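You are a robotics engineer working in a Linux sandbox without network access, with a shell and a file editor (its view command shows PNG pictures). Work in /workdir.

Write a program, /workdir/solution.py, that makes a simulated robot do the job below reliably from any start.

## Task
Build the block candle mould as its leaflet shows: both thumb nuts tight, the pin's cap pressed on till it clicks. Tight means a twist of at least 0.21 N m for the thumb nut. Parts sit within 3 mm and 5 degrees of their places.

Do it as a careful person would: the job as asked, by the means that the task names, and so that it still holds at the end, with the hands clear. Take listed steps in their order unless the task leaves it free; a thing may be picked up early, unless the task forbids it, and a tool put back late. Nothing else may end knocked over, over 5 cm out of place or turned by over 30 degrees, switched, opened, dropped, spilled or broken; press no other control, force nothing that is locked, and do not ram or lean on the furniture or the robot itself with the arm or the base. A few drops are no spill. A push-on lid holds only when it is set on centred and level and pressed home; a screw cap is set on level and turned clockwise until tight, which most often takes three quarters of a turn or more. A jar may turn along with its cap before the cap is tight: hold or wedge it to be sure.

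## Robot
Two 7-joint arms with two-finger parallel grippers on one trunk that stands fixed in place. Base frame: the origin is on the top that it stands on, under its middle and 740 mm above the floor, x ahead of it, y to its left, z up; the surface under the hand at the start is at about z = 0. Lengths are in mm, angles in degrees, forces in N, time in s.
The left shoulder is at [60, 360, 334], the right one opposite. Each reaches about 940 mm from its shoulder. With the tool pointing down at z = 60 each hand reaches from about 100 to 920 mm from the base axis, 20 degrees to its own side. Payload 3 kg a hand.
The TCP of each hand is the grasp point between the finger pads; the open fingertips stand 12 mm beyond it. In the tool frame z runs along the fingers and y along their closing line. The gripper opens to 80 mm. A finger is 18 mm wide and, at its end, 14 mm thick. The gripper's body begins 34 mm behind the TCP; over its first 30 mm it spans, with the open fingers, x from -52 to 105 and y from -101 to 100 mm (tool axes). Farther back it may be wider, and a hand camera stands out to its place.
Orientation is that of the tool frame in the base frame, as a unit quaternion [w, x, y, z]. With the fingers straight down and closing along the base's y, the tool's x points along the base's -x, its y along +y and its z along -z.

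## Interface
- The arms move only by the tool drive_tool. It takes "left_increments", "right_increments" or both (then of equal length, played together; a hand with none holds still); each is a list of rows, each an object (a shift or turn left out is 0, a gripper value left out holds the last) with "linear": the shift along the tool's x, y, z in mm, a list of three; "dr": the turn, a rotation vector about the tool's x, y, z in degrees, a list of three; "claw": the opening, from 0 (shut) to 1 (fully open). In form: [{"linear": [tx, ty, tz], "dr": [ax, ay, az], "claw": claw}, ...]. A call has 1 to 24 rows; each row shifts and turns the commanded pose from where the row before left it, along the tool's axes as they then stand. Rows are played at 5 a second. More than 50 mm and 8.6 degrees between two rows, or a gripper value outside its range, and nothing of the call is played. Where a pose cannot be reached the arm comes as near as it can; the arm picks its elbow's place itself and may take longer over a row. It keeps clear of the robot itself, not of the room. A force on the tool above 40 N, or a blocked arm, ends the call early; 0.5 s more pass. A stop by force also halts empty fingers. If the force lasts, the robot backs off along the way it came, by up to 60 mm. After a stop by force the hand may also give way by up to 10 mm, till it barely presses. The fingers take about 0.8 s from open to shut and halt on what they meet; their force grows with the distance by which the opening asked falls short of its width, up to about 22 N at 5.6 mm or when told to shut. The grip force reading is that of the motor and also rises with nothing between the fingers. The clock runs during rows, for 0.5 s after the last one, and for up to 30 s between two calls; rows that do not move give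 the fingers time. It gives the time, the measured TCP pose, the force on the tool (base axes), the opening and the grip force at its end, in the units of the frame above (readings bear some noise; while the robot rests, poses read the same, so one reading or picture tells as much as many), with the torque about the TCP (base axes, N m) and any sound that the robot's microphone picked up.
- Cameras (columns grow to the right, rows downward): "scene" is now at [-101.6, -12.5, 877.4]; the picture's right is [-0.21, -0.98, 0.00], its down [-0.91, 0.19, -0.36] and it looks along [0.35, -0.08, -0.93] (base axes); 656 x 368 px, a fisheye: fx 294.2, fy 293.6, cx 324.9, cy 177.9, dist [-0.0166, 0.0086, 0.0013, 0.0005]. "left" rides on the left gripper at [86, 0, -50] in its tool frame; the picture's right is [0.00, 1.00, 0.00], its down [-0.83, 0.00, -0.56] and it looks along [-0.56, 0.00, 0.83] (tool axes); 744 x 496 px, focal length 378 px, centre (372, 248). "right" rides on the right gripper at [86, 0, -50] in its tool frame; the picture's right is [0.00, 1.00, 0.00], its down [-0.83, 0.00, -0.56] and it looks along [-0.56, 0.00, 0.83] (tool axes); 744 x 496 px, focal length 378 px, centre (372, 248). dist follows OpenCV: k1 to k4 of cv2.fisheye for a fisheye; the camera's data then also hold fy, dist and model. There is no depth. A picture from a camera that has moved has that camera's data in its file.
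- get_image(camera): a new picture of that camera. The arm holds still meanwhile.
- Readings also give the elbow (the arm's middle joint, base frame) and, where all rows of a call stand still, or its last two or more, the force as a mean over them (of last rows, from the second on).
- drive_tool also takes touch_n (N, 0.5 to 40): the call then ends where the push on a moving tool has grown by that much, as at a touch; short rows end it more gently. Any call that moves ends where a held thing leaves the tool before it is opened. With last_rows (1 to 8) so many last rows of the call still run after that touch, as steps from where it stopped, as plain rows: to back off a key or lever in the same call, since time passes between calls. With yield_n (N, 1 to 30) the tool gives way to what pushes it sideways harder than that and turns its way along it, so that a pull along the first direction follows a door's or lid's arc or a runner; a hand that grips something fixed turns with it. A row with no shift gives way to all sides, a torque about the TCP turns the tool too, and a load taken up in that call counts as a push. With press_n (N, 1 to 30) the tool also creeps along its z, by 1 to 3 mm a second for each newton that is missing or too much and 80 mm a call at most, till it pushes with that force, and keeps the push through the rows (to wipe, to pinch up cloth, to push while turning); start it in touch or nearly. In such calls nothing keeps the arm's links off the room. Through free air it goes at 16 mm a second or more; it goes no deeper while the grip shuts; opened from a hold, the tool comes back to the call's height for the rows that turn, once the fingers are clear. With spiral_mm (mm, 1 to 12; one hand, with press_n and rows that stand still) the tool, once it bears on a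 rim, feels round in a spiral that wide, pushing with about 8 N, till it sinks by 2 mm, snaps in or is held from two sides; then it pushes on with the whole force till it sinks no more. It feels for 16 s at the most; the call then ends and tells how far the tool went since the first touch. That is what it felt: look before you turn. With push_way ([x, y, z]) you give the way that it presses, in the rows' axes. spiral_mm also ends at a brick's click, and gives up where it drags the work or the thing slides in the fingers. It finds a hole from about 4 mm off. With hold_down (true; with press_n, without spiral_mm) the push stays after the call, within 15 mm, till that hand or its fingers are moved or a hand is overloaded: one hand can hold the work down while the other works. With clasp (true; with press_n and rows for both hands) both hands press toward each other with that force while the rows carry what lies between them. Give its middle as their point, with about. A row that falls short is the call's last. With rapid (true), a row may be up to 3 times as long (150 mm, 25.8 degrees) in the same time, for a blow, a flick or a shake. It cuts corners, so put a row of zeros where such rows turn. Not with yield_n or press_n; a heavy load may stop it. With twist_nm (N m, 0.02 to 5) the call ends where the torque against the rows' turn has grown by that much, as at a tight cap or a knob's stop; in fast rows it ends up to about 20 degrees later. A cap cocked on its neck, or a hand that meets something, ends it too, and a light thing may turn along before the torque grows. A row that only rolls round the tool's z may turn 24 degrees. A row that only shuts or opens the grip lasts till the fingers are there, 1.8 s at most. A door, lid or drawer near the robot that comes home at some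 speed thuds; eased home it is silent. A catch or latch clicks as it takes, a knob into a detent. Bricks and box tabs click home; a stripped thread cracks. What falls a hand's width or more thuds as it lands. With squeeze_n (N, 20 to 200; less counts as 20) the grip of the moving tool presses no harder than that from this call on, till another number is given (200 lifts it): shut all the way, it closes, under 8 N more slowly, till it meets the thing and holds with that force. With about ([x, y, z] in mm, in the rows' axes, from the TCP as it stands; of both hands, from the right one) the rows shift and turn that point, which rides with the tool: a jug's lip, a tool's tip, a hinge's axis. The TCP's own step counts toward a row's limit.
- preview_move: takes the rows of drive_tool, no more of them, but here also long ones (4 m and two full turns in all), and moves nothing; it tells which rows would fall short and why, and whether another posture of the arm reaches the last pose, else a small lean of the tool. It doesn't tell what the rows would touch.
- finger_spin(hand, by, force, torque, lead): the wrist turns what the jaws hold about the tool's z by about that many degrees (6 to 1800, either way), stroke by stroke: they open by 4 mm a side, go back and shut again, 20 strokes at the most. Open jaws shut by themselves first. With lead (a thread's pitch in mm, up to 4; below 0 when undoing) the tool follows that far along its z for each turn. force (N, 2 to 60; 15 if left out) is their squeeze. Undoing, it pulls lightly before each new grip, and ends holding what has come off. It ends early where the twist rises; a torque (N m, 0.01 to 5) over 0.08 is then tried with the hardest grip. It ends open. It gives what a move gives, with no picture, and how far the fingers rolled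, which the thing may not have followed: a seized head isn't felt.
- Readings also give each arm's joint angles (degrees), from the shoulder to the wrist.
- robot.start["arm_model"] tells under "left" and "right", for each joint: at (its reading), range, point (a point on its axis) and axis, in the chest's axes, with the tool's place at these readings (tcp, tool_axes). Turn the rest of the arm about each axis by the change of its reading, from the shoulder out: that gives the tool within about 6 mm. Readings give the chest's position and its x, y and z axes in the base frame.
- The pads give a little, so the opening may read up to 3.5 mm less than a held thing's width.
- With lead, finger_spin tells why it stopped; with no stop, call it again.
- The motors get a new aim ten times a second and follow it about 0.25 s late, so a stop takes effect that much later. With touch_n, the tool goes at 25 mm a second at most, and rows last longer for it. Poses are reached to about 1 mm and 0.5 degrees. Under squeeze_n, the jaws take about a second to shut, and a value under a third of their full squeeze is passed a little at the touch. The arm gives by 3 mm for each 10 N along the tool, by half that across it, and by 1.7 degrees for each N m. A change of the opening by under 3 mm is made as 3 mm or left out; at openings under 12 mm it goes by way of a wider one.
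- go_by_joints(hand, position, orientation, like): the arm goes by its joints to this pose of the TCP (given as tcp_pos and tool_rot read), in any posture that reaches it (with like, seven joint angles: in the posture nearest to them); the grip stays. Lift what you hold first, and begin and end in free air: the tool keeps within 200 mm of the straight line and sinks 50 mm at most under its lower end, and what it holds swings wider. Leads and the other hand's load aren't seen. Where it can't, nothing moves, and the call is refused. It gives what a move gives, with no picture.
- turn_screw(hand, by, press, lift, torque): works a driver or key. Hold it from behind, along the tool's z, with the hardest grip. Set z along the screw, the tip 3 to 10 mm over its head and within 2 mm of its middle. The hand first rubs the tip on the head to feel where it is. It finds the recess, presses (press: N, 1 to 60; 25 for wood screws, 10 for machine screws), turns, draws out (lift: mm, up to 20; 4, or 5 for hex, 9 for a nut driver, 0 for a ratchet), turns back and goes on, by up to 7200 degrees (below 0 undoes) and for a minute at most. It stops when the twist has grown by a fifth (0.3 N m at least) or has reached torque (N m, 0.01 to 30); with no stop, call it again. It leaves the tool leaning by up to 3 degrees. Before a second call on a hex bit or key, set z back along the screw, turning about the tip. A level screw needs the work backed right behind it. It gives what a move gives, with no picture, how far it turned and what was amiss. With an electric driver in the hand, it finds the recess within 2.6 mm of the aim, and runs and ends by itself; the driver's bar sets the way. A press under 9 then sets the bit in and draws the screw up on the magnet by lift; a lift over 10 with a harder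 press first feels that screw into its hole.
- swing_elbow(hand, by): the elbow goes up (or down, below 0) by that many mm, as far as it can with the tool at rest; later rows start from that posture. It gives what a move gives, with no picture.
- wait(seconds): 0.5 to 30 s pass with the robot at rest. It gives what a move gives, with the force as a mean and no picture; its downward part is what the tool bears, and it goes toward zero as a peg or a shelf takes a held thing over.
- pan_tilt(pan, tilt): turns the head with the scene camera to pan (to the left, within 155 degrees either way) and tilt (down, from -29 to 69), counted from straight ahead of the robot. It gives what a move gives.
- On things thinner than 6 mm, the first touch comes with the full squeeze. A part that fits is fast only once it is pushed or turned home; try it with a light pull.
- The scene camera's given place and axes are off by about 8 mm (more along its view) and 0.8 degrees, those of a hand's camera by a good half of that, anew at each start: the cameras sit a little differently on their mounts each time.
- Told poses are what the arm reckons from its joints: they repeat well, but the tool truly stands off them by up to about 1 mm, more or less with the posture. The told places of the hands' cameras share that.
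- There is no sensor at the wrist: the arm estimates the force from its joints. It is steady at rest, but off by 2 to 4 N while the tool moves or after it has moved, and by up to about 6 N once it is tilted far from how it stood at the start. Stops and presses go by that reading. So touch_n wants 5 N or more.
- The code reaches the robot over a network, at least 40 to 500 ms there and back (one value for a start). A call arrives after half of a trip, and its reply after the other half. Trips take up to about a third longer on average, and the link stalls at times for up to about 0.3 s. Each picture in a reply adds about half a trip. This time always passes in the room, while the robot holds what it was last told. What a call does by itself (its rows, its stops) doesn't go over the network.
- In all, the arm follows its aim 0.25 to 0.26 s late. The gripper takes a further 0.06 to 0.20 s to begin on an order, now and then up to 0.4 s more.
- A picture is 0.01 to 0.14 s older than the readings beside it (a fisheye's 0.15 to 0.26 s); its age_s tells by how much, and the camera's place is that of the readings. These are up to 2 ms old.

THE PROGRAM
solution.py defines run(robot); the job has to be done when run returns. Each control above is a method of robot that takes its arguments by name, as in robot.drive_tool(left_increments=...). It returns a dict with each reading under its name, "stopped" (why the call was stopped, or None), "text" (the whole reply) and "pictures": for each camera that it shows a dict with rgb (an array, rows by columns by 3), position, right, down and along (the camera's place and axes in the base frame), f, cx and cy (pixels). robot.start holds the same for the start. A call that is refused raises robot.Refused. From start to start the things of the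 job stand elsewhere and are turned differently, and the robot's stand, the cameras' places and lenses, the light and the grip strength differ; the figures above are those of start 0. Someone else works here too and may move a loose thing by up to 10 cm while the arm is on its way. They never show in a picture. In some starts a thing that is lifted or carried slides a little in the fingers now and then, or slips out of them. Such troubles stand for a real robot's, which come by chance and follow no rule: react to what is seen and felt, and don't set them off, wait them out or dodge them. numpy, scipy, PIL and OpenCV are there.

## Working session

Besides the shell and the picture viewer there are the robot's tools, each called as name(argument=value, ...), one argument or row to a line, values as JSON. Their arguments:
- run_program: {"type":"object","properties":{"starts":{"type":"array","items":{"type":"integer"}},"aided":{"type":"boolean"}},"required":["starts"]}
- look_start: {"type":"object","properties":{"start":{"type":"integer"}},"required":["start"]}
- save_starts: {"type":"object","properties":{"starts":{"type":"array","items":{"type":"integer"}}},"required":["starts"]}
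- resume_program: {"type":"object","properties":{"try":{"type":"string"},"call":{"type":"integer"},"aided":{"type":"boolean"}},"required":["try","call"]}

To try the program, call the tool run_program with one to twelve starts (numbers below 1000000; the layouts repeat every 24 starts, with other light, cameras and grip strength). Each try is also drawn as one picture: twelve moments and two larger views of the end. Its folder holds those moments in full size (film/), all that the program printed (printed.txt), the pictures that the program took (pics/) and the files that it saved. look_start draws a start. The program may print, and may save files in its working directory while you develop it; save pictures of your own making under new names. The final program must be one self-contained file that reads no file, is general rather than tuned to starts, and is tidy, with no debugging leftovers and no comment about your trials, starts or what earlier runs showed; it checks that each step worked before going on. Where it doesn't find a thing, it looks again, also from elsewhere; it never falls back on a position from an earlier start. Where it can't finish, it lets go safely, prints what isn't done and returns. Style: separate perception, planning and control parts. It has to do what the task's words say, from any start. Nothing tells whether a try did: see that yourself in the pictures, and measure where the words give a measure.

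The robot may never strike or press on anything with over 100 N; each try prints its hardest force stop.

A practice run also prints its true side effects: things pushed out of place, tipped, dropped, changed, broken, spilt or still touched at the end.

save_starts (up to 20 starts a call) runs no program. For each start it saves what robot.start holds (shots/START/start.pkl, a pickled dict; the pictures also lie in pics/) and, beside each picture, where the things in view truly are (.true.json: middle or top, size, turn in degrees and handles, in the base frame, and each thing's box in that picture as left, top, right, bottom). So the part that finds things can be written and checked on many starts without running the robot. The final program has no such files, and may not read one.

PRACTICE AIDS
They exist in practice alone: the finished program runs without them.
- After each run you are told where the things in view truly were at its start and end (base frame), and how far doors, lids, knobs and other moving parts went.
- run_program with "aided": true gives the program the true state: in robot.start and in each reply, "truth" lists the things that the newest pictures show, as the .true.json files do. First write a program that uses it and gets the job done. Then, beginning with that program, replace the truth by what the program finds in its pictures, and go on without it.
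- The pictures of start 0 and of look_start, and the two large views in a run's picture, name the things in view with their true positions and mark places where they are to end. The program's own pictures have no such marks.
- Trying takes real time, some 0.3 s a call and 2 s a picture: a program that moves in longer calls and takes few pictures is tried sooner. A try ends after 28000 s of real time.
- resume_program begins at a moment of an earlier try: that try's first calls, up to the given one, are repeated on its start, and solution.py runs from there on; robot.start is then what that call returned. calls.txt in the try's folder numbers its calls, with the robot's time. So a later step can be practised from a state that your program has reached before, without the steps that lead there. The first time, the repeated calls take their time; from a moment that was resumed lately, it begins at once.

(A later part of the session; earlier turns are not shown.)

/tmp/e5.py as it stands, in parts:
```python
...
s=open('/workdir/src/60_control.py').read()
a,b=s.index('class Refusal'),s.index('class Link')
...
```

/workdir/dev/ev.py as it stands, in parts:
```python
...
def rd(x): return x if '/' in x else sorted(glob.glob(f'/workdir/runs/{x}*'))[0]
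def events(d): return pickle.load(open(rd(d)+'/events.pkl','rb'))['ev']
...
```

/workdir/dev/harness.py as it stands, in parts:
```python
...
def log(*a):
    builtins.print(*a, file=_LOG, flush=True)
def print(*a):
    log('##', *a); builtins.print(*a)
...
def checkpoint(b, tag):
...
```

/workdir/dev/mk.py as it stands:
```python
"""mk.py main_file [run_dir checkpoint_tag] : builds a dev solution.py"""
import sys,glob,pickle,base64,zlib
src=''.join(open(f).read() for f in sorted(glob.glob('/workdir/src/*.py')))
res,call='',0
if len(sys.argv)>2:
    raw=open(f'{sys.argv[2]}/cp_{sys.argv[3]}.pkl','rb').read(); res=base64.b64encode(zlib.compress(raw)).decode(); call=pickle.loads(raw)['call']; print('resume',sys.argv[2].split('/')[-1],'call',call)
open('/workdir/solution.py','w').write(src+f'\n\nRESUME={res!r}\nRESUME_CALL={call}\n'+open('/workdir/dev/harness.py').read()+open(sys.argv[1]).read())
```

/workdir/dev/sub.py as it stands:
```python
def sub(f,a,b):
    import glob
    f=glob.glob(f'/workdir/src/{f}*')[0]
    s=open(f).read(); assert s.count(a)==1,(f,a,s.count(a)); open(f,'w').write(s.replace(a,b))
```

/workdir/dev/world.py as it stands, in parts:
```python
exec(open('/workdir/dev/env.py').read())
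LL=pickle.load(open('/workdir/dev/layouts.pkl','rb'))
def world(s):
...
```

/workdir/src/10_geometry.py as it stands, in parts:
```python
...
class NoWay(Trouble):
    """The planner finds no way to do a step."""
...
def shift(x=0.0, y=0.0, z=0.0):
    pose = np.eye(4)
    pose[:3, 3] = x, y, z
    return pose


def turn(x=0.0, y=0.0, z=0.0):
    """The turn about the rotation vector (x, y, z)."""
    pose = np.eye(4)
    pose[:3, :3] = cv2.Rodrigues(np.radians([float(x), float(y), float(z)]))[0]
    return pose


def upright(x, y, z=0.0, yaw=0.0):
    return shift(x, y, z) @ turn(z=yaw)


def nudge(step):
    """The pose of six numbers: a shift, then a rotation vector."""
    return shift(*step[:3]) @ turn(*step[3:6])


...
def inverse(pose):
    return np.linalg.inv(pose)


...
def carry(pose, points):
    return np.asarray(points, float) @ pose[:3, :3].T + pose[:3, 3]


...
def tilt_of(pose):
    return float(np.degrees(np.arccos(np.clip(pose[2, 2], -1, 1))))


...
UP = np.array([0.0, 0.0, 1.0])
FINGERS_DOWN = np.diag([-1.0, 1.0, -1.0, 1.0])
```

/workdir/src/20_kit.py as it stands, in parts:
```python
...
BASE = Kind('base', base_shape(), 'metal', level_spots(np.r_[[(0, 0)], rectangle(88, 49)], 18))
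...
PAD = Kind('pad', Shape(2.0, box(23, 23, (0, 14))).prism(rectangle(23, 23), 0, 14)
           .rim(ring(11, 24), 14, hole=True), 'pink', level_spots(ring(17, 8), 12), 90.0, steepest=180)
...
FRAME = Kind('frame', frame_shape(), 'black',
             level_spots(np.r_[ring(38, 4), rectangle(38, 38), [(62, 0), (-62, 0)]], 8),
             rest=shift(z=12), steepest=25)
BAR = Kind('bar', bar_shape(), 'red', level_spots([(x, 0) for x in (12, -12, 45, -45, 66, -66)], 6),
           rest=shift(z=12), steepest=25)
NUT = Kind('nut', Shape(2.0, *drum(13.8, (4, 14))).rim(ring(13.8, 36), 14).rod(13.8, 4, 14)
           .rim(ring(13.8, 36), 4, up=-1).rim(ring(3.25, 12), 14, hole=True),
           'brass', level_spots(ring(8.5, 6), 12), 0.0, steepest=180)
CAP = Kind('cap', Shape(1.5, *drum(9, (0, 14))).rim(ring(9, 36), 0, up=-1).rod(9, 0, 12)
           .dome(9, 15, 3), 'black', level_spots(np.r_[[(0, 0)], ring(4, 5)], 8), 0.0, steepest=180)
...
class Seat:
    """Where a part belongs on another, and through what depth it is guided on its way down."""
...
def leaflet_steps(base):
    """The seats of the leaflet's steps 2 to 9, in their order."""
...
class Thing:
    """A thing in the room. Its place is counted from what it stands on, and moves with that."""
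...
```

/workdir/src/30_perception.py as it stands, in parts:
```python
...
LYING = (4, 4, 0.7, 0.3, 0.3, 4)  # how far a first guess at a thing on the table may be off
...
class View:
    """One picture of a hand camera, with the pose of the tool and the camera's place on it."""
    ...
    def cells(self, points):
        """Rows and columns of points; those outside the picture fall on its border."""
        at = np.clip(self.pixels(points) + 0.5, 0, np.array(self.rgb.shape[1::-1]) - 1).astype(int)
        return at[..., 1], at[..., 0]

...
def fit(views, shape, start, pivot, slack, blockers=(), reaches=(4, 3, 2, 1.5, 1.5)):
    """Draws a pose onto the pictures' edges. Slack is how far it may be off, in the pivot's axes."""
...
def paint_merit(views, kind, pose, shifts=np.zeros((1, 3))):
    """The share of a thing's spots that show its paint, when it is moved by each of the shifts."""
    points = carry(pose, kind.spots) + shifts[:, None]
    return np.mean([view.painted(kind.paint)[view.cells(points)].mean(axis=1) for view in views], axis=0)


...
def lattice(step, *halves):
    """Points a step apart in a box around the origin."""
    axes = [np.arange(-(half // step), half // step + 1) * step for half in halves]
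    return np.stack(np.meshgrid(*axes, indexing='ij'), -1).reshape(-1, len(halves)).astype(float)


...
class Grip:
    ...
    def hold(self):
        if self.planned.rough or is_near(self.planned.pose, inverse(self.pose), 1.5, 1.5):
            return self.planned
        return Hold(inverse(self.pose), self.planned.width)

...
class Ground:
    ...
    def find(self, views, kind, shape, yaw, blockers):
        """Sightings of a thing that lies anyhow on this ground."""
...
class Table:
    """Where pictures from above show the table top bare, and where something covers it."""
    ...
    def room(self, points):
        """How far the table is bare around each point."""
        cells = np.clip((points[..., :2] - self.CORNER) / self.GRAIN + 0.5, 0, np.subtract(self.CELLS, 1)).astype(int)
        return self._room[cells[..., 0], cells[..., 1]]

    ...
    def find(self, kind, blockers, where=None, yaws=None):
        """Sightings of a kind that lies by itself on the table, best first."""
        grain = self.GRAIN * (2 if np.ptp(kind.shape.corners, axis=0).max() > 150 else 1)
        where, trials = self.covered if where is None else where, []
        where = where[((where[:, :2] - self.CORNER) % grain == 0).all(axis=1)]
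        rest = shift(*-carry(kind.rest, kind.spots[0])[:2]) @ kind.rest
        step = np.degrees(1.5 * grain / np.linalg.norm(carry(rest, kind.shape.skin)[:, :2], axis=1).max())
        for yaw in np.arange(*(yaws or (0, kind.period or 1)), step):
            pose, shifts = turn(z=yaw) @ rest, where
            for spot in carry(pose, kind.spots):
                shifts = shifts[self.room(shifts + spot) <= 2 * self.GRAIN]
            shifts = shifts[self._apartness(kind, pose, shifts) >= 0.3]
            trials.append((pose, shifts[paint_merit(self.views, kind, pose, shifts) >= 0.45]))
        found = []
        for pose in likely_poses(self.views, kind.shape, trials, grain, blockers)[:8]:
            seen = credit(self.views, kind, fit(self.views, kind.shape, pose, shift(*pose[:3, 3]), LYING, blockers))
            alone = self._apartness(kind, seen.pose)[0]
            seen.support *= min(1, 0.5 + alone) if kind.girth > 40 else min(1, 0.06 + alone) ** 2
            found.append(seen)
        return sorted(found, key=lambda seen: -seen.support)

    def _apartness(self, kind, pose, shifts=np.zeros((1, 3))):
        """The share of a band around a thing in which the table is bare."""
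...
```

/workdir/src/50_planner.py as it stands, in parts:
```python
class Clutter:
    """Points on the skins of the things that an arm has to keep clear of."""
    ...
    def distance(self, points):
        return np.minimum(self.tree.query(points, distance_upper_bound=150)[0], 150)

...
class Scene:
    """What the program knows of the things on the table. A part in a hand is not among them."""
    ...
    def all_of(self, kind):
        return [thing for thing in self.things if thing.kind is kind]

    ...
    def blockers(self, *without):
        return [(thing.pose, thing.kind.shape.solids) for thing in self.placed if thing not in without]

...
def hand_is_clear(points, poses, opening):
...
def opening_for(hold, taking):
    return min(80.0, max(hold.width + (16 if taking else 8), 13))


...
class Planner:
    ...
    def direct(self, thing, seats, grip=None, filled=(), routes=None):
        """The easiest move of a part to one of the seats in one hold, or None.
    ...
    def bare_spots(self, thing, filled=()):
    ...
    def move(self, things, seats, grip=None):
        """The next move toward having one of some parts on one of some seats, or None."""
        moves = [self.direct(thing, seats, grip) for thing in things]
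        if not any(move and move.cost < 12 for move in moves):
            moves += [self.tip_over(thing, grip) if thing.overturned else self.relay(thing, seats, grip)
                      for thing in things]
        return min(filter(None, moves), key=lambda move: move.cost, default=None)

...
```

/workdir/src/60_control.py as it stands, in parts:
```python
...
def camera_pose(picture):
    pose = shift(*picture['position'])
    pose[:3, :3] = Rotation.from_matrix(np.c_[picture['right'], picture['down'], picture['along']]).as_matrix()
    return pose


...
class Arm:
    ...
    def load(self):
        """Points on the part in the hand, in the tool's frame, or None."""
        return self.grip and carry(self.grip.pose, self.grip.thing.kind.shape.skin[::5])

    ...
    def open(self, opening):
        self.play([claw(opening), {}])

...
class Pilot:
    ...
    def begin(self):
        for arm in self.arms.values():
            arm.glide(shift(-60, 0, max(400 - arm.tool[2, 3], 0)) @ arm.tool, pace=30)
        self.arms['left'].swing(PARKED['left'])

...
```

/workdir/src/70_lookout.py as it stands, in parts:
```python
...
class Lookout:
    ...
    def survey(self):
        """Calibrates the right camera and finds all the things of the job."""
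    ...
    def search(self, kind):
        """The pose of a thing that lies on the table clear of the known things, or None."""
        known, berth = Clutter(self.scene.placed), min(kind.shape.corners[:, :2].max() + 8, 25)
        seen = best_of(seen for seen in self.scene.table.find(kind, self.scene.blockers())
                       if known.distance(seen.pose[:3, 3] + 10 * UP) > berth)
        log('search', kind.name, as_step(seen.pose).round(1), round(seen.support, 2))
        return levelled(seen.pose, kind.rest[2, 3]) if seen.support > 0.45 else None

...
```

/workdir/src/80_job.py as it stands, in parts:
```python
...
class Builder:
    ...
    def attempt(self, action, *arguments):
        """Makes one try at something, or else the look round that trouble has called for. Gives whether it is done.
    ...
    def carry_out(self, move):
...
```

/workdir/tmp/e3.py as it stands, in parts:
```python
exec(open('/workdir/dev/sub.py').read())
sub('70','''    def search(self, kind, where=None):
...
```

```bash
cd /workdir; cat > dev/layid.py <<'E'
BASES={0: (145, -137), 1: (382, -413), 2: (385, -112), 3: (359, -105), 4: (322, -411), 5: (320, -207), 6: (367, -115), 7: (260, -130), 8: (279, -117), 9: (401, -111), 10: (364, -397), 11: (319, -158), 12: (387, -308), 13: (191, -74), 14: (304, -81), 15: (326, -393), 16: (309, -168), 17: (295, -106), 18: (255, -106), 19: (349, -123), 20: (308, -413), 21: (349, -392), 22: (178, -53), 23: (329, -36)}
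def do_survey(b):
    if not b.seats:
        b.pilot.begin(); b.lookout.survey(); b.seats = leaflet_steps(*b.scene.all_of(BASE)); checkpoint(b, 'survey')
    at = b.scene.all_of(BASE)[0].pose[:2, 3]
    return min(BASES, key=lambda s: np.linalg.norm(at - BASES[s]))
E
cat dev/layid.py > dev/m_flip.py; cat >> dev/m_flip.py <<'E'
_tipped = tipped
def tipped(kind, hold, tilt):
    if tilt != 180: return _tipped(kind, hold, tilt)
    poses = [FINGERS_DOWN @ turn(y=pitch) @ inverse(hold.pose) for pitch in range(-40, 71, 2)]
    for pose in sorted(poses, key=lambda pose: abs(tilt_of(pose) - tilt)):
        if abs(tilt_of(pose) - tilt) > 32: break
        for height in (0, 5):
            low = shift(*-carry(pose, [0, 0, kind.height / 2])[:2], height - carry(pose, kind.shape.skin)[:, 2].min())
            if hand_is_clear(np.zeros((0, 3)), [low @ pose @ hold.pose], opening_for(hold, False)): return [low @ pose]
    return []
def tip_to(b, thing, goal):
    spots = {tuple(s.pose[:3, 3]) for s in b.planner.bare_spots(thing)[:: 2 if thing.kind is PAD else 1][:3]}
    seats = [Seat(thing.kind, upright(*spot, yaw), 0, tilt=goal) for spot in spots for yaw in range(0, 360, 45)]
    t = time.process_time(); move = b.planner.direct(thing, seats, b.grip); log('plan', goal, round(time.process_time() - t))
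    if move is None: raise NoWay('no tip')
    log('TIP', goal, round(tilt_of(move.twin)))
    b.carry_out(move)
def dev_main(b, st):
    L = do_survey(b)
    if L in (15, 18):
        for chore in (b.make_room, b.clear_the_way):
            while not b.attempt(chore): pass
        while not b.seats[0].done: b.attempt(b.advance, b.seats[0])
        return
    kind = {8: NUT, 13: PAD, 6: CAP}[L]
    thing = max(b.scene.all_of(kind), key=lambda t: t.pose[0, 3])
    for goal in (90, 180, 90, 0):
        for k in range(5):
            if not b.upset and not b.grip and abs(tilt_of(thing.pose) - goal) < 10: break
            b.attempt(tip_to, b, thing, goal)
E
python3 dev/mk.py dev/m_flip.py; python3 -c "import solution"
```

```text
(no output)
```

run_program(
  starts=[8,13,6,15,18],
)

```text
start 8: the program ran to its end; ended at 246 s after 69 calls; force stops 0; side effects: none; picture: runs/039_start8/film.png
truly, at the start (base frame, mm): mould base middle [279.0, -117.0, 69.0], turned -89.0 degrees; mould pad middle [111.0, -125.0, 7.0], turned 29.0 degrees; wick pin middle [288.0, 40.0, 64.0], turned 79.0 degrees; corner post middle [331.0, 136.0, 55.0], turned -101.0 degrees; corner post middle [322.0, 87.0, 55.0], turned -101.0 degrees; corner post middle [282.0, 145.0, 55.0], turned -101.0 degrees; corner post middle [273.0, 96.0, 55.0], turned -101.0 degrees; fluted mould wall middle [228.0, 130.0, 48.0], turned -101.0 degrees; fluted mould wall middle [191.0, 137.0, 48.0], turned -101.0 degrees; smooth mould wall middle [153.0, 144.0, 48.0], turned -101.0 degrees; smooth mould wall middle [116.0, 151.0, 48.0], turned -101.0 degrees; top frame middle [369.0, -346.0, 17.0], turned -97.0 degrees; centring bar middle [281.0, -335.0, 16.0], turned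 -97.0 degrees; thumb nut middle [397.0, -75.0, 7.0], turned -115.0 degrees; thumb nut middle [158.0, -198.0, 7.0], turned 145.0 degrees; light switch rocker middle [735.0, -250.0, 453.0], turned to 7.0 degrees (shut -7.0, open 7.0)
truly, at the end (base frame, mm): mould base middle [279.0, -117.0, 69.0], turned -89.0 degrees; mould pad middle [111.0, -125.0, 7.0], turned 29.0 degrees; wick pin middle [288.0, 40.0, 64.0], turned 79.0 degrees; corner post middle [331.0, 136.0, 55.0], turned -101.0 degrees; corner post middle [322.0, 87.0, 55.0], turned -101.0 degrees; corner post middle [282.0, 145.0, 55.0], turned -101.0 degrees; corner post middle [273.0, 96.0, 55.0], turned -101.0 degrees; fluted mould wall middle [228.0, 130.0, 48.0], turned -101.0 degrees; fluted mould wall middle [191.0, 137.0, 48.0], turned -101.0 degrees; smooth mould wall middle [153.0, 144.0, 48.0], turned -101.0 degrees; smooth mould wall middle [116.0, 151.0, 48.0], turned -101.0 degrees; top frame middle [369.0, -346.0, 17.0], turned -97.0 degrees; centring bar middle [281.0, -335.0, 16.0], turned -97.0 degrees; thumb nut middle [397.0, -75.0, 7.0], turned -115.0 degrees; thumb nut middle [158.0, -198.0, 7.0], turned 145.0 degrees
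truly, parts that move: light switch rocker turns from -7 (shut) to 7 (open) degrees: 7 at the start, 7 to 7 on the way, 7 at the end
Trouble: no tip.
Trouble: no tip.
Trouble: no tip.
Trouble: no tip.
Trouble: no tip.
Giving up: one step has failed too often.
Not done: the pad is not in its place, the pin is not in its place, the post is not in its place, the post is not in its place, the post is not in its place, the post is not in its place, the fluted wall is not in its place, the fluted wall is not in its place, the smooth wall is not in its place, the smooth wall is not in its place, the frame is not in its place, the bar is not in its place, the nut is not in its place, the nut is not in its place, the cap is not in its place.

start 13: the program ran to its end; ended at 469 s after 162 calls; force stops 0; side effects: bm pad on the floor; picture: runs/039_start13/film.png
truly, at the start (base frame, mm): mould base middle [191.0, -74.0, 69.0], turned 15.0 degrees; mould pad middle [352.0, -73.0, 7.0], turned 59.0 degrees; corner post middle [316.0, 225.0, 55.0], turned -74.0 degrees; corner post middle [330.0, 176.0, 55.0], turned -74.0 degrees; corner post middle [268.0, 211.0, 55.0], turned -74.0 degrees; corner post middle [281.0, 163.0, 55.0], turned -74.0 degrees; fluted mould wall middle [227.0, 174.0, 48.0], turned -74.0 degrees; fluted mould wall middle [190.0, 164.0, 48.0], turned -74.0 degrees; smooth mould wall middle [153.0, 153.0, 48.0], turned -74.0 degrees; smooth mould wall middle [117.0, 143.0, 48.0], turned -74.0 degrees; top frame middle [357.0, -283.0, 17.0], turned -96.0 degrees; centring bar middle [269.0, -274.0, 16.0], turned -96.0 degrees; thumb nut middle [355.0, -150.0, 7.0], turned -19.0 degrees; thumb nut middle [202.0, -245.0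, 7.0], turned 32.0 degrees; light switch rocker middle [735.0, -200.0, 453.0], turned to 7.0 degrees (shut -7.0, open 7.0); white interlocking candle middle [355.0, 298.0, 17.0], turned -85.0 degrees
truly, at the end (base frame, mm): mould base middle [191.0, -74.0, 69.0], turned 15.0 degrees; mould pad middle [655.0, -914.0, -733.0], turned 115.0 degrees; corner post middle [316.0, 225.0, 55.0], turned -74.0 degrees; corner post middle [330.0, 176.0, 55.0], turned -74.0 degrees; corner post middle [268.0, 211.0, 55.0], turned -74.0 degrees; corner post middle [281.0, 163.0, 55.0], turned -74.0 degrees; fluted mould wall middle [227.0, 174.0, 48.0], turned -74.0 degrees; fluted mould wall middle [190.0, 164.0, 48.0], turned -74.0 degrees; smooth mould wall middle [153.0, 153.0, 48.0], turned -74.0 degrees; smooth mould wall middle [117.0, 143.0, 48.0], turned -74.0 degrees; top frame middle [357.0, -283.0, 17.0], turned -96.0 degrees; centring bar middle [269.0, -274.0, 16.0], turned -96.0 degrees; thumb nut middle [355.0, -150.0, 7.0], turned -19.0 degrees; thumb nut middle [202.0, -245.0, 7.0], turned 32.0 degrees
truly, parts that move: light switch rocker turns from -7 (shut) to 7 (open) degrees: 7 at the start, 7 to 7 on the way, 7 at the end
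The pad is 7 mm from its last place, tilted by 90 degrees.
Trouble: the right arm was stopped: stopped (right hand): the held thing left the tool; the commanded pose is now the measured one.
The pad is no longer in the fingers.
The pad is 190 mm from its last place, tilted by 95 degrees.
Trouble: no tip.
Trouble: no tip.
Trouble: no tip.
Trouble: no tip.
Trouble: no tip.
Not done: the pad is not in its place, the pin is not in its place, the post is not in its place, the post is not in its place, the post is not in its place, the post is not in its place, the fluted wall is not in its place, the fluted wall is not in its place, the smooth wall is not in its place, the smooth wall is not in its place, the frame is not in its place, the bar is not in its place, the nut is not in its place, the nut is not in its place, the cap is not in its place.

start 6: the program ran to its end; ended at 550 s after 282 calls; force stops 0; side effects: none; picture: runs/039_start6/film.png
truly, at the start (base frame, mm): mould base middle [367.0, -115.0, 69.0], turned -3.0 degrees; mould pad middle [178.0, -76.0, 7.0], turned -122.0 degrees; corner post middle [334.0, 170.0, 55.0], turned -72.0 degrees; corner post middle [350.0, 122.0, 55.0], turned -72.0 degrees; corner post middle [287.0, 154.0, 55.0], turned -72.0 degrees; corner post middle [302.0, 107.0, 55.0], turned -72.0 degrees; fluted mould wall middle [247.0, 115.0, 48.0], turned -72.0 degrees; fluted mould wall middle [211.0, 104.0, 48.0], turned -72.0 degrees; smooth mould wall middle [174.0, 92.0, 48.0], turned -72.0 degrees; smooth mould wall middle [138.0, 81.0, 48.0], turned -72.0 degrees; top frame middle [425.0, -327.0, 17.0], turned -86.0 degrees; centring bar middle [337.0, -333.0, 16.0], turned -86.0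 degrees; thumb nut middle [239.0, -241.0, 7.0], turned -111.0 degrees; thumb nut middle [248.0, -346.0, 7.0], turned -96.0 degrees; light switch rocker middle [785.0, -250.0, 453.0], turned to 7.0 degrees (shut -7.0, open 7.0); mould leaflet middle [604.0, -55.0, 133.0], turned -86.0 degrees
truly, at the end (base frame, mm): mould base middle [367.0, -115.0, 69.0], turned -3.0 degrees; mould pad middle [178.0, -76.0, 7.0], turned -122.0 degrees; corner post middle [334.0, 170.0, 55.0], turned -72.0 degrees; corner post middle [350.0, 122.0, 55.0], turned -72.0 degrees; corner post middle [287.0, 154.0, 55.0], turned -72.0 degrees; corner post middle [302.0, 107.0, 55.0], turned -72.0 degrees; fluted mould wall middle [247.0, 115.0, 48.0], turned -72.0 degrees; fluted mould wall middle [211.0, 104.0, 48.0], turned -72.0 degrees; smooth mould wall middle [174.0, 92.0, 48.0], turned -72.0 degrees; smooth mould wall middle [138.0, 81.0, 48.0], turned -72.0 degrees; top frame middle [425.0, -327.0, 17.0], turned -86.0 degrees; centring bar middle [337.0, -333.0, 16.0], turned -86.0 degrees; thumb nut middle [239.0, -241.0, 7.0], turned -111.0 degrees; thumb nut middle [248.0, -346.0, 7.0], turned -96.0 degrees; pin cap middle [499.0, -418.0, 9.0], turned -180.0 degrees
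truly, parts that move: light switch rocker turns from -7 (shut) to 7 (open) degrees: 7 at the start, 7 to 7 on the way, 7 at the end
The cap is 8 mm from its last place, tilted by 67 degrees.
Trouble: the cap is not seen where it should be.
The cap is 0 mm from its last place, tilted by 68 degrees.
Trouble: the cap is not seen where it should be.
The cap is 0 mm from its last place, tilted by 68 degrees.
Trouble: no tip.
Trouble: no tip.
Trouble: no tip.
Trouble: the cap is not seen where it should be.
The cap is 1 mm from its last place, tilted by 68 degrees.
Trouble: the cap is not seen where it should be.
The cap is 0 mm from its last place, tilted by 68 degrees.
Trouble: the cap is not seen where it should be.
The cap is 2 mm from its last place, tilted by 68 degrees.
Trouble: the cap is not seen where it should be.
The cap is 0 mm from its last place, tilted by 68 degrees.
Trouble: the cap is not seen where it should be.
Not done: the pad is not in its place, the pin is not in its place, the post is not in its place, the post is not in its place, the post is not in its place, the post is not in its place, the fluted wall is not in its place, the fluted wall is not in its place, the smooth wall is not in its place, the smooth wall is not in its place, the frame is not in its place, the bar is not in its place, the nut is not in its place, the nut is not in its place, the cap is not in its place.

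start 15: the program ran to its end; ended at 93 s after 45 calls; force stops 0; side effects: none; picture: runs/039_start15/film.png
truly, at the start (base frame, mm): mould base middle [326.0, -393.0, 69.0], turned -131.0 degrees; wick pin middle [415.0, -224.0, 64.0], turned 90.0 degrees; corner post middle [440.0, -122.0, 55.0], turned -90.0 degrees; corner post middle [440.0, -172.0, 55.0], turned -90.0 degrees; corner post middle [390.0, -122.0, 55.0], turned -90.0 degrees; corner post middle [390.0, -172.0, 55.0], turned -90.0 degrees; fluted mould wall middle [340.0, -147.0, 48.0], turned -90.0 degrees; fluted mould wall middle [302.0, -147.0, 48.0], turned -90.0 degrees; smooth mould wall middle [264.0, -147.0, 48.0], turned -90.0 degrees; smooth mould wall middle [226.0, -147.0, 48.0], turned -90.0 degrees; top frame middle [434.0, -653.0, 17.0], turned -92.0 degrees; centring bar middle [346.0, -650.0, 16.0], turned -92.0 degrees; frame rest middle [408.0, -652.0, 6.0], turned -92.0 degrees; puzzle leaflet middle [604.0, 190.0, 133.0], turned -90.0 degrees; mould leaflet middle [615.0, -412.0, 133.0], turned -94.0 degrees; white interlocking candle middle [405.0, -52.0, 17.0], turned -85.0 degrees
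truly, at the end (base frame, mm): mould base middle [326.0, -393.0, 69.0], turned -131.0 degrees; corner post middle [440.0, -122.0, 55.0], turned -90.0 degrees; corner post middle [440.0, -172.0, 55.0], turned -90.0 degrees; corner post middle [390.0, -122.0, 55.0], turned -90.0 degrees; corner post middle [390.0, -172.0, 55.0], turned -90.0 degrees; fluted mould wall middle [340.0, -147.0, 48.0], turned -90.0 degrees; fluted mould wall middle [302.0, -147.0, 48.0], turned -90.0 degrees; smooth mould wall middle [264.0, -147.0, 48.0], turned -90.0 degrees; smooth mould wall middle [226.0, -147.0, 48.0], turned -90.0 degrees; top frame middle [434.0, -653.0, 17.0], turned -92.0 degrees; centring bar middle [346.0, -650.0, 16.0], turned -92.0 degrees; thumb nut middle [201.0, -658.0, 7.0], turned 35.0 degrees; thumb nut middle [129.0, -709.0, 7.0], turned -15.0 degrees; pin cap middle [136.0, -631.0, 8.0], turned 70.0 degrees
truly, parts that move: light switch rocker turns from -7 (shut) to 7 (open) degrees: 7 at the start, 7 to 7 on the way, 7 at the end
Giving up: no picture shows the cap.
Not done: nothing is built.

start 18: the program ran to its end; ended at 291 s after 140 calls; force stops 0; side effects: none; picture: runs/039_start18/film.png
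truly, at the start (base frame, mm): mould base middle [255.0, -106.0, 69.0], turned 61.0 degrees; mould pad middle [417.0, -164.0, 7.0], turned 3.0 degrees; corner post middle [348.0, 162.0, 55.0], turned -96.0 degrees; corner post middle [342.0, 112.0, 55.0], turned -96.0 degrees; corner post middle [298.0, 167.0, 55.0], turned -96.0 degrees; corner post middle [293.0, 117.0, 55.0], turned -96.0 degrees; fluted mould wall middle [246.0, 147.0, 48.0], turned -96.0 degrees; fluted mould wall middle [208.0, 151.0, 48.0], turned -96.0 degrees; smooth mould wall middle [170.0, 155.0, 48.0], turned -96.0 degrees; smooth mould wall middle [132.0, 159.0, 48.0], turned -96.0 degrees; top frame middle [405.0, -340.0, 17.0], turned -99.0 degrees; centring bar middle [318.0, -326.0, 16.0], turned -99.0 degrees; thumb nut middle [169.0, -251.0, 7.0], turned 92.0 degrees; thumb nut middle [209.0, -375.0, 7.0], turned -28.0 degrees; light switch rocker middle [785.0, -250.0, 453.0], turned to 7.0 degrees (shut -7.0, open 7.0); mould leaflet middle [594.0, -104.0, 133.0], turned -93.0 degrees
truly, at the end (base frame, mm): mould base middle [255.0, -106.0, 69.0], turned 61.0 degrees; mould pad middle [255.0, -106.0, 24.0], turned -118.0 degrees; corner post middle [348.0, 162.0, 55.0], turned -96.0 degrees; corner post middle [342.0, 112.0, 55.0], turned -96.0 degrees; corner post middle [298.0, 167.0, 55.0], turned -96.0 degrees; corner post middle [293.0, 117.0, 55.0], turned -96.0 degrees; fluted mould wall middle [246.0, 147.0, 48.0], turned -96.0 degrees; fluted mould wall middle [208.0, 151.0, 48.0], turned -96.0 degrees; smooth mould wall middle [170.0, 155.0, 48.0], turned -96.0 degrees; smooth mould wall middle [132.0, 159.0, 48.0], turned -96.0 degrees; top frame middle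 [405.0, -340.0, 17.0], turned -99.0 degrees; centring bar middle [318.0, -326.0, 16.0], turned -99.0 degrees; thumb nut middle [440.0, 60.0, 7.0], turned -89.0 degrees; pin cap middle [440.0, -68.0, 8.0], turned -111.0 degrees
truly, parts that move: light switch rocker turns from -7 (shut) to 7 (open) degrees: 7 at the start, 7 to 7 on the way, 7 at the end
Not done: the pin is not in its place, the post is not in its place, the post is not in its place, the post is not in its place, the post is not in its place, the fluted wall is not in its place, the fluted wall is not in its place, the smooth wall is not in its place, the smooth wall is not in its place, the frame is not in its place, the bar is not in its place, the nut is not in its place, the nut is not in its place, the cap is not in its place.
```

```bash
cd /workdir; grep -n "search\|image" runs/039_start15/log.txt | tail -22; python3 - <<'E'
import cv2,glob,re,numpy as np
L=open('runs/039_start15/log.txt').read().split('\n')
n=[int(l.split()[0]) for l in L if re.match(r'\d+ image',l)]
print(n)
ims=[cv2.imread(f'runs/039_start15/v{k}.png')[::-1,::-1] for k in (n[0],n[-4],n[-2],n[-1])]
cv2.imwrite('tmp/m.png',np.vstack([np.hstack(ims[:2]),np.hstack(ims[2:])]))
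E
```

```text
6:6 image right
9:9 image right
12:12 image right
16:15 image right
21:19 image right
25:22 image right
29:25 image right
33:28 image right
37:31 image right
42:search rack [ 337.4 -173.7    0.9    0.1    0.1  -90.2] 0.86
43:search frame [ 434.4 -652.8   12.7    0.1   -0.3   88.2] 0.84
44:search bar [ 346.6 -649.9   12.3    0.1   -0.2   88.2] 0.9
45:search pad [ 166.6 -415.     0.9    0.     0.1   -0.4] 0.86
46:search nut [ 129.2 -709.4   -0.    -0.     0.    -0. ] 0.83
47:search nut [ 201.9 -658.4    0.1   -0.     0.     0. ] 0.82
48:search cap [258.3  53.9   0.1  -0.    0.   -0. ] 0.31
51:34 image right
55:38 image right
56:search cap [254.4 -51.7   0.   -0.    0.    0. ] 0.21
59:41 image right
62:44 image right
63:search cap [331.5 -54.5   0.5  -0.    0.   -0. ] 0.21
[6, 9, 12, 15, 19, 22, 25, 28, 31, 34, 38, 41, 44]
```

View /workdir/tmp/m.png

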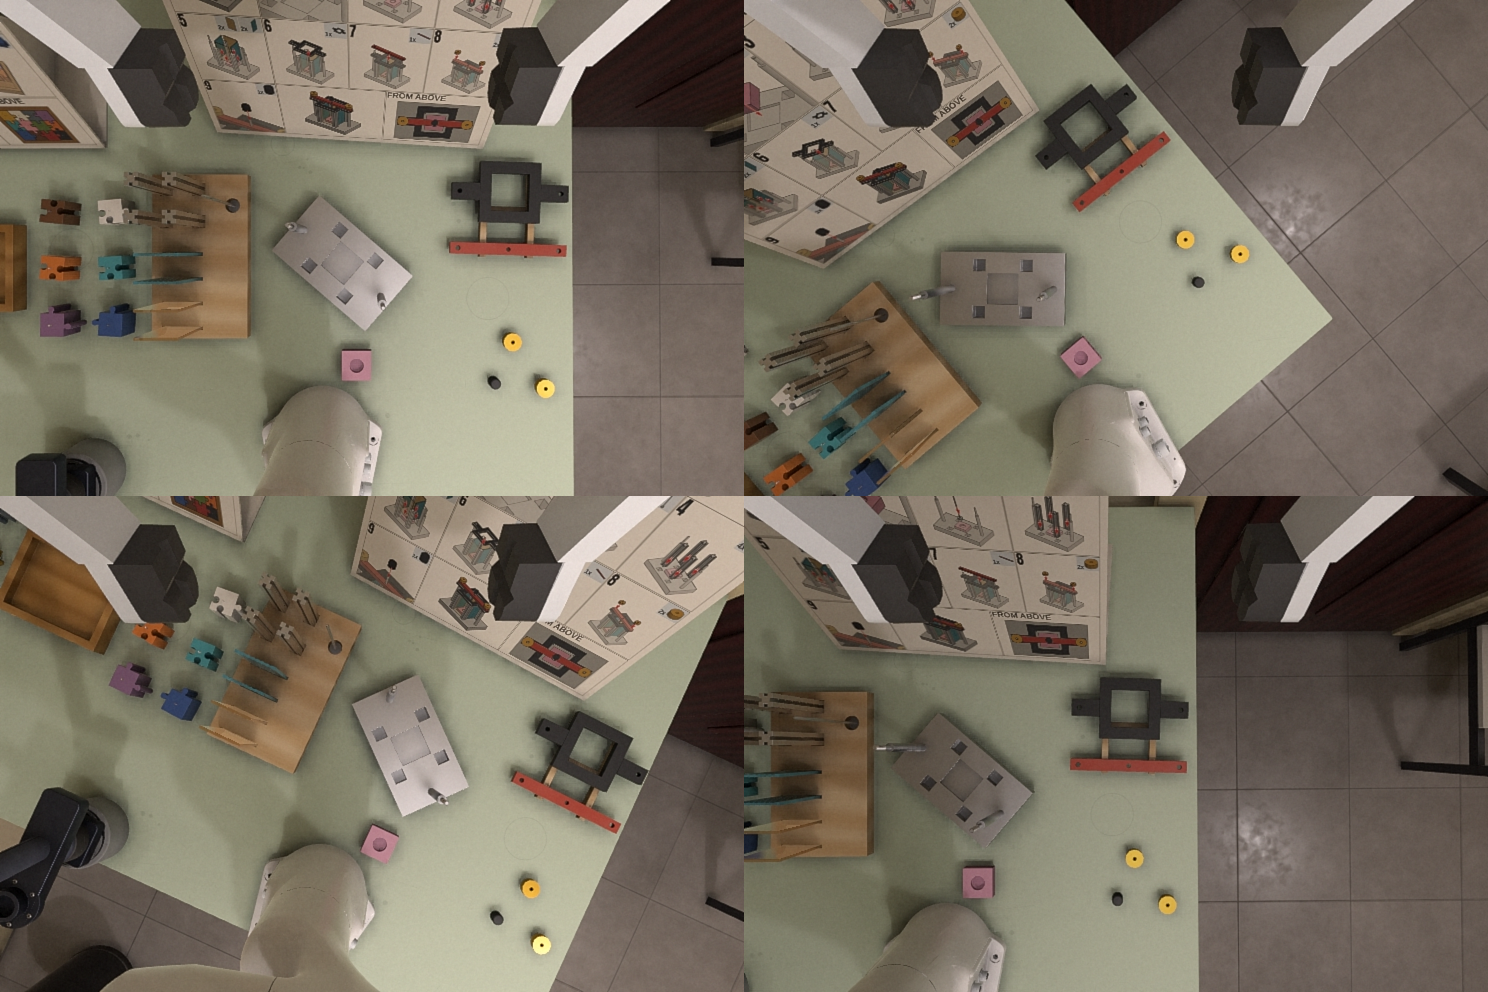

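```bash
cd /workdir; cat > dev/t_cap.py <<'E'
exec(open('/workdir/dev/ev.py').read())
import re
def overviews(d,count=2):
    E=events(d); 
    L=open(d+'/log.txt').read().split('\n'); idx=[int(l.split()[0]) for l in L if re.match(r'\d+ image',l)]
    cal=[l for l in L if l.startswith('calibrated right')][0]; corr=np.array(re.search(r'\[(.*)\]',cal)[1].split(),float)
    told=E[0]['views'][0][3]
    J=[json.load(open(x)) for x in sorted(glob.glob(d+'/pics/*_right.json')) if 'true' not in x]
    J=J[-len(idx):] if len(J)>=len(idx) else None
    V=[]
    for j,n in zip(J,idx):
        if abs(j['position'][2]-600)<25:
            j['rgb']=cv2.imread(f'{d}/v{n}.png')[:,:,::-1]; V.append(View(j,camera_pose(j)@inverse(told),told@nudge(corr),80))
    return V[:count]
if sys.argv[0].endswith('t_cap.py'):
    d=rd(sys.argv[1]); at=np.array([float(sys.argv[2]),float(sys.argv[3]),0]); 
    for count in (2,4,6):
        V=overviews(d,count); T=Table(V); print(len(V))
        g=lattice(3,15,15,0)+at; print(T.room(g).reshape(11,11).round().astype(int))
        print('paint',[paint_merit([v],CAP,shift(*at))[0] for v in V],'apart',T._apartness(CAP,shift(*at)))
        for v in V: print(v.rgb[v.cells(at+[0,0,12])].round(), end=' ')
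        s=fit(V,CAP.shape,shift(*at),shift(*at),LYING,()); print(s.support,s.points,s.pose[:3,3])
E
OMP_NUM_THREADS=1 python3 dev/t_cap.py 039_start15 136 -631; ls runs/039_start15/pics | head -20
```

```text
2
[[ 7  6  6  7  8 11 13 16 19 22 25]
 [ 4  3  3  4  7 10 13 16 19 22 25]
 [ 3  0  0  3  6  9 12 15 18 21 24]
 [ 3  0  0  3  6  9 12 15 18 21 24]
 [ 3  0  0  3  6  9 12 15 18 21 24]
 [ 3  0  0  3  6  9 12 15 18 21 24]
 [ 4  3  0  3  6  9 12 15 18 21 24]
 [ 7  4  3  4  7 10 13 16 19 22 25]
 [ 8  7  6  7  8 11 13 16 19 22 25]
 [11 10  9 10 11 13 15 17 20 23 26]
 [13 13 12 13 13 15 17 19 22 24 26]]
paint [np.float32(1.0), np.float32(1.0)] apart [1.]
[80. 74. 74.] [79. 74. 73.] 1.0 94 [ 136.43 -631.74    0.15]
4
[[13 13 12 13 13 15 17 19 22 24 26]
 [11 10  9 10 11 13 15 17 20 23 26]
 [ 8  7  6  7  8 11 13 16 19 22 25]
 [ 7  4  3  4  7 10 13 16 19 22 25]
 [ 6  3  0  3  6  9 12 15 18 21 24]
 [ 6  3  0  3  6  9 12 15 18 21 24]
 [ 6  3  0  3  6  9 12 15 18 21 24]
 [ 7  4  3  4  7 10 13 16 19 22 25]
 [ 8  7  6  7  8 11 13 16 19 22 25]
 [11 10  9 10 11 13 15 17 20 23 26]
 [13 13 12 13 13 15 17 19 22 24 26]]
paint [np.float32(1.0), np.float32(1.0), np.float32(1.0), np.float32(1.0)] apart [1.]
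[80. 74. 74.] [79. 74. 73.] [68. 64. 63.] [78. 74. 72.] 0.9842105263157894 190 [ 136.5  -631.54    0.49]
6
[[13 13 12 13 13 15 17 19 22 24 26]
 [11 10  9 10 11 13 15 17 20 23 26]
 [ 8  7  6  7  8 11 13 16 19 22 25]
 [ 7  4  3  4  7 10 13 16 19 22 25]
 [ 6  3  0  3  6  9 12 15 18 21 24]
 [ 7  4  3  4  7 10 13 16 19 22 25]
 [ 8  7  6  7  8 11 13 16 19 22 25]
 [11 10  9 10 11 13 15 17 20 23 26]
 [13 13 12 13 13 15 17 19 22 24 26]
 [16 16 15 16 16 17 19 21 23 26 28]
 [19 19 18 19 19 20 22 23 25 28 30]]
paint [np.float32(1.0), np.float32(1.0), np.float32(1.0), np.float32(1.0), np.float32(1.0), np.float32(1.0)] apart [1.]
[80. 74. 74.] [79. 74. 73.] [68. 64. 63.] [78. 74. 72.] [77. 73. 71.] [63. 58. 58.] 0.9792387543252595 289 [ 136.54 -631.32    0.65]
000_left.json
000_left.png
000_right.json
000_right.png
000_scene.json
000_scene.png
007_right.json
007_right.png
011_right.json
011_right.png
015_right.json
015_right.png
019_right.json
019_right.png
024_right.json
024_right.png
028_right.json
028_right.png
031_right.json
031_right.png
```

```bash
cd /workdir; cat > tmp/e4.py <<'E'
exec(open('/workdir/dev/sub.py').read())
sub('30','''        where, trials = self.covered if where is None else where, []
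''','''        small = kind.girth < 20  # such a thing may pass for bare table, whose colour it mirrors
        where, trials = (self.points if small else self.covered) if where is None else where, []
''')
sub('30','''            for spot in carry(pose, kind.spots):
                shifts =''','''            for spot in () if small else carry(pose, kind.spots):
                shifts =''')
E
python3 tmp/e4.py
cat > dev/t_surv2.py <<'E'
exec(open('/workdir/dev/t_cap.py').read())
LL=pickle.load(open('/workdir/dev/layouts.pkl','rb'))
for d in sys.argv[1:]:
    s=int(d.split('start')[1])%24
    try: V=overviews(d)
    except Exception as e: print(d,'skip',repr(e)[:50]); continue
    T=Table(V); S=Scene(); t0=time.time()
    for n,k in {'mould base':BASE,'top frame':FRAME,'centring bar':BAR}.items():
        for e in LL[s][n]: S.things.append(Thing(k,upright(*e[:2],0,e[3])@k.rest))
    known=Clutter(S.things)
    row=f'{d[-11:]} L{s:2d} '
    for k,n in ((NUT,'thumb nut'),(CAP,'pin cap')):
        F=T.find(k,S.blockers())
        tr=np.array(LL[s][n])[:,:2]
        f=lambda x:f'{x.support:.2f}/a{T._apartness(k,x.pose)[0]:.2f}/p{paint_merit(V,k,x.pose)[0]:.2f}/d{known.distance(x.pose[:3,3]+10*UP):.0f}'
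        good=[x for x in F if np.linalg.norm(tr-x.pose[:2,3],axis=1).min()<8]; bad=[x for x in F if np.linalg.norm(tr-x.pose[:2,3],axis=1).min()>20]
        row+=f'| {k.name} '+' '.join(map(f,good[:len(tr)]))+' X '+(f(bad[0])+str(bad[0].pose[:2,3].round().astype(int)) if bad else '')
    print(row,round(time.time()-t0),flush=True)
E
(OMP_NUM_THREADS=1 python3 dev/t_surv2.py runs/03[3-4]_* > tmp/a.txt 2>&1 &) ; OMP_NUM_THREADS=1 python3 dev/t_surv2.py runs/03[7-9]_* ; sleep 5; cat tmp/a.txt
```

```text
runs/037_start28 skip TypeError("'NoneType' object is not iterable")
runs/037_start31 skip TypeError("'NoneType' object is not iterable")
runs/037_start34 skip TypeError("'NoneType' object is not iterable")
runs/037_start44 skip TypeError("'NoneType' object is not iterable")
runs/038_start48 skip TypeError("'NoneType' object is not iterable")
runs/038_start50 skip TypeError("'NoneType' object is not iterable")
runs/038_start56 skip TypeError("'NoneType' object is not iterable")
runs/038_start57 skip TypeError("'NoneType' object is not iterable")
runs/038_start60 skip TypeError("'NoneType' object is not iterable")
038_start63 L15 | nut 0.85/a1.00/p0.75/d135 0.78/a1.00/p0.62/d150 X 0.19/a0.62/p0.75/d150[314 325]| cap 0.53/a1.00/p0.75/d150 X 0.46/a0.81/p1.00/d5[ 441 -568] 1
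runs/038_start66 skip TypeError("'NoneType' object is not iterable")
runs/038_start69 skip TypeError("'NoneType' object is not iterable")
039_start13 L13 | nut 0.92/a1.00/p1.00/d61 0.90/a1.00/p1.00/d44 X 0.19/a0.62/p0.58/d150[281 383]| cap 0.69/a1.00/p1.00/d61 X 0.34/a0.81/p0.58/d150[347 288] 1
039_start15 L15 | nut 0.86/a1.00/p0.75/d135 0.82/a0.94/p0.75/d150 X 0.19/a0.56/p0.75/d150[335 335]| cap 1.00/a1.00/p1.00/d150 X 0.55/a0.81/p1.00/d4[ 443 -571] 1
runs/039_start18 skip TypeError("'NoneType' object is not iterable")
/039_start6 L 6 | nut 0.96/a1.00/p1.00/d81 0.89/a1.00/p1.00/d82 X 0.22/a0.69/p0.25/d150[334 328]| cap 1.00/a1.00/p1.00/d35 X 0.39/a0.81/p0.67/d150[398 238] 1
/039_start8 L 8 | nut 0.87/a1.00/p1.00/d67 0.78/a1.00/p1.00/d63 X 0.19/a0.62/p0.50/d150[284 330]| cap 0.76/a1.00/p1.00/d79 X 0.42/a0.81/p0.58/d150[348 236] 1
runs/033_start24 skip TypeError("'NoneType' object is not iterable")
runs/033_start25 skip TypeError("'NoneType' object is not iterable")
runs/033_start27 skip TypeError("'NoneType' object is not iterable")
runs/033_start29 skip TypeError("'NoneType' object is not iterable")
034_start26 L 2 | nut 0.95/a1.00/p1.00/d150 0.93/a1.00/p1.00/d47 X 0.18/a0.62/p0.67/d150[311 334]| cap 0.82/a1.00/p1.00/d71 X 0.43/a0.81/p0.58/d150[398 236] 1
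runs/034_start31 skip TypeError("'NoneType' object is not iterable")
runs/034_start32 skip TypeError("'NoneType' object is not iterable")
runs/034_start34 skip TypeError("'NoneType' object is not iterable")
runs/034_start36 skip TypeError("'NoneType' object is not iterable")
runs/034_start37 skip TypeError("'NoneType' object is not iterable")
runs/034_start44 skip TypeError("'NoneType' object is not iterable")
runs/034_start46 skip TypeError("'NoneType' object is not iterable")
```

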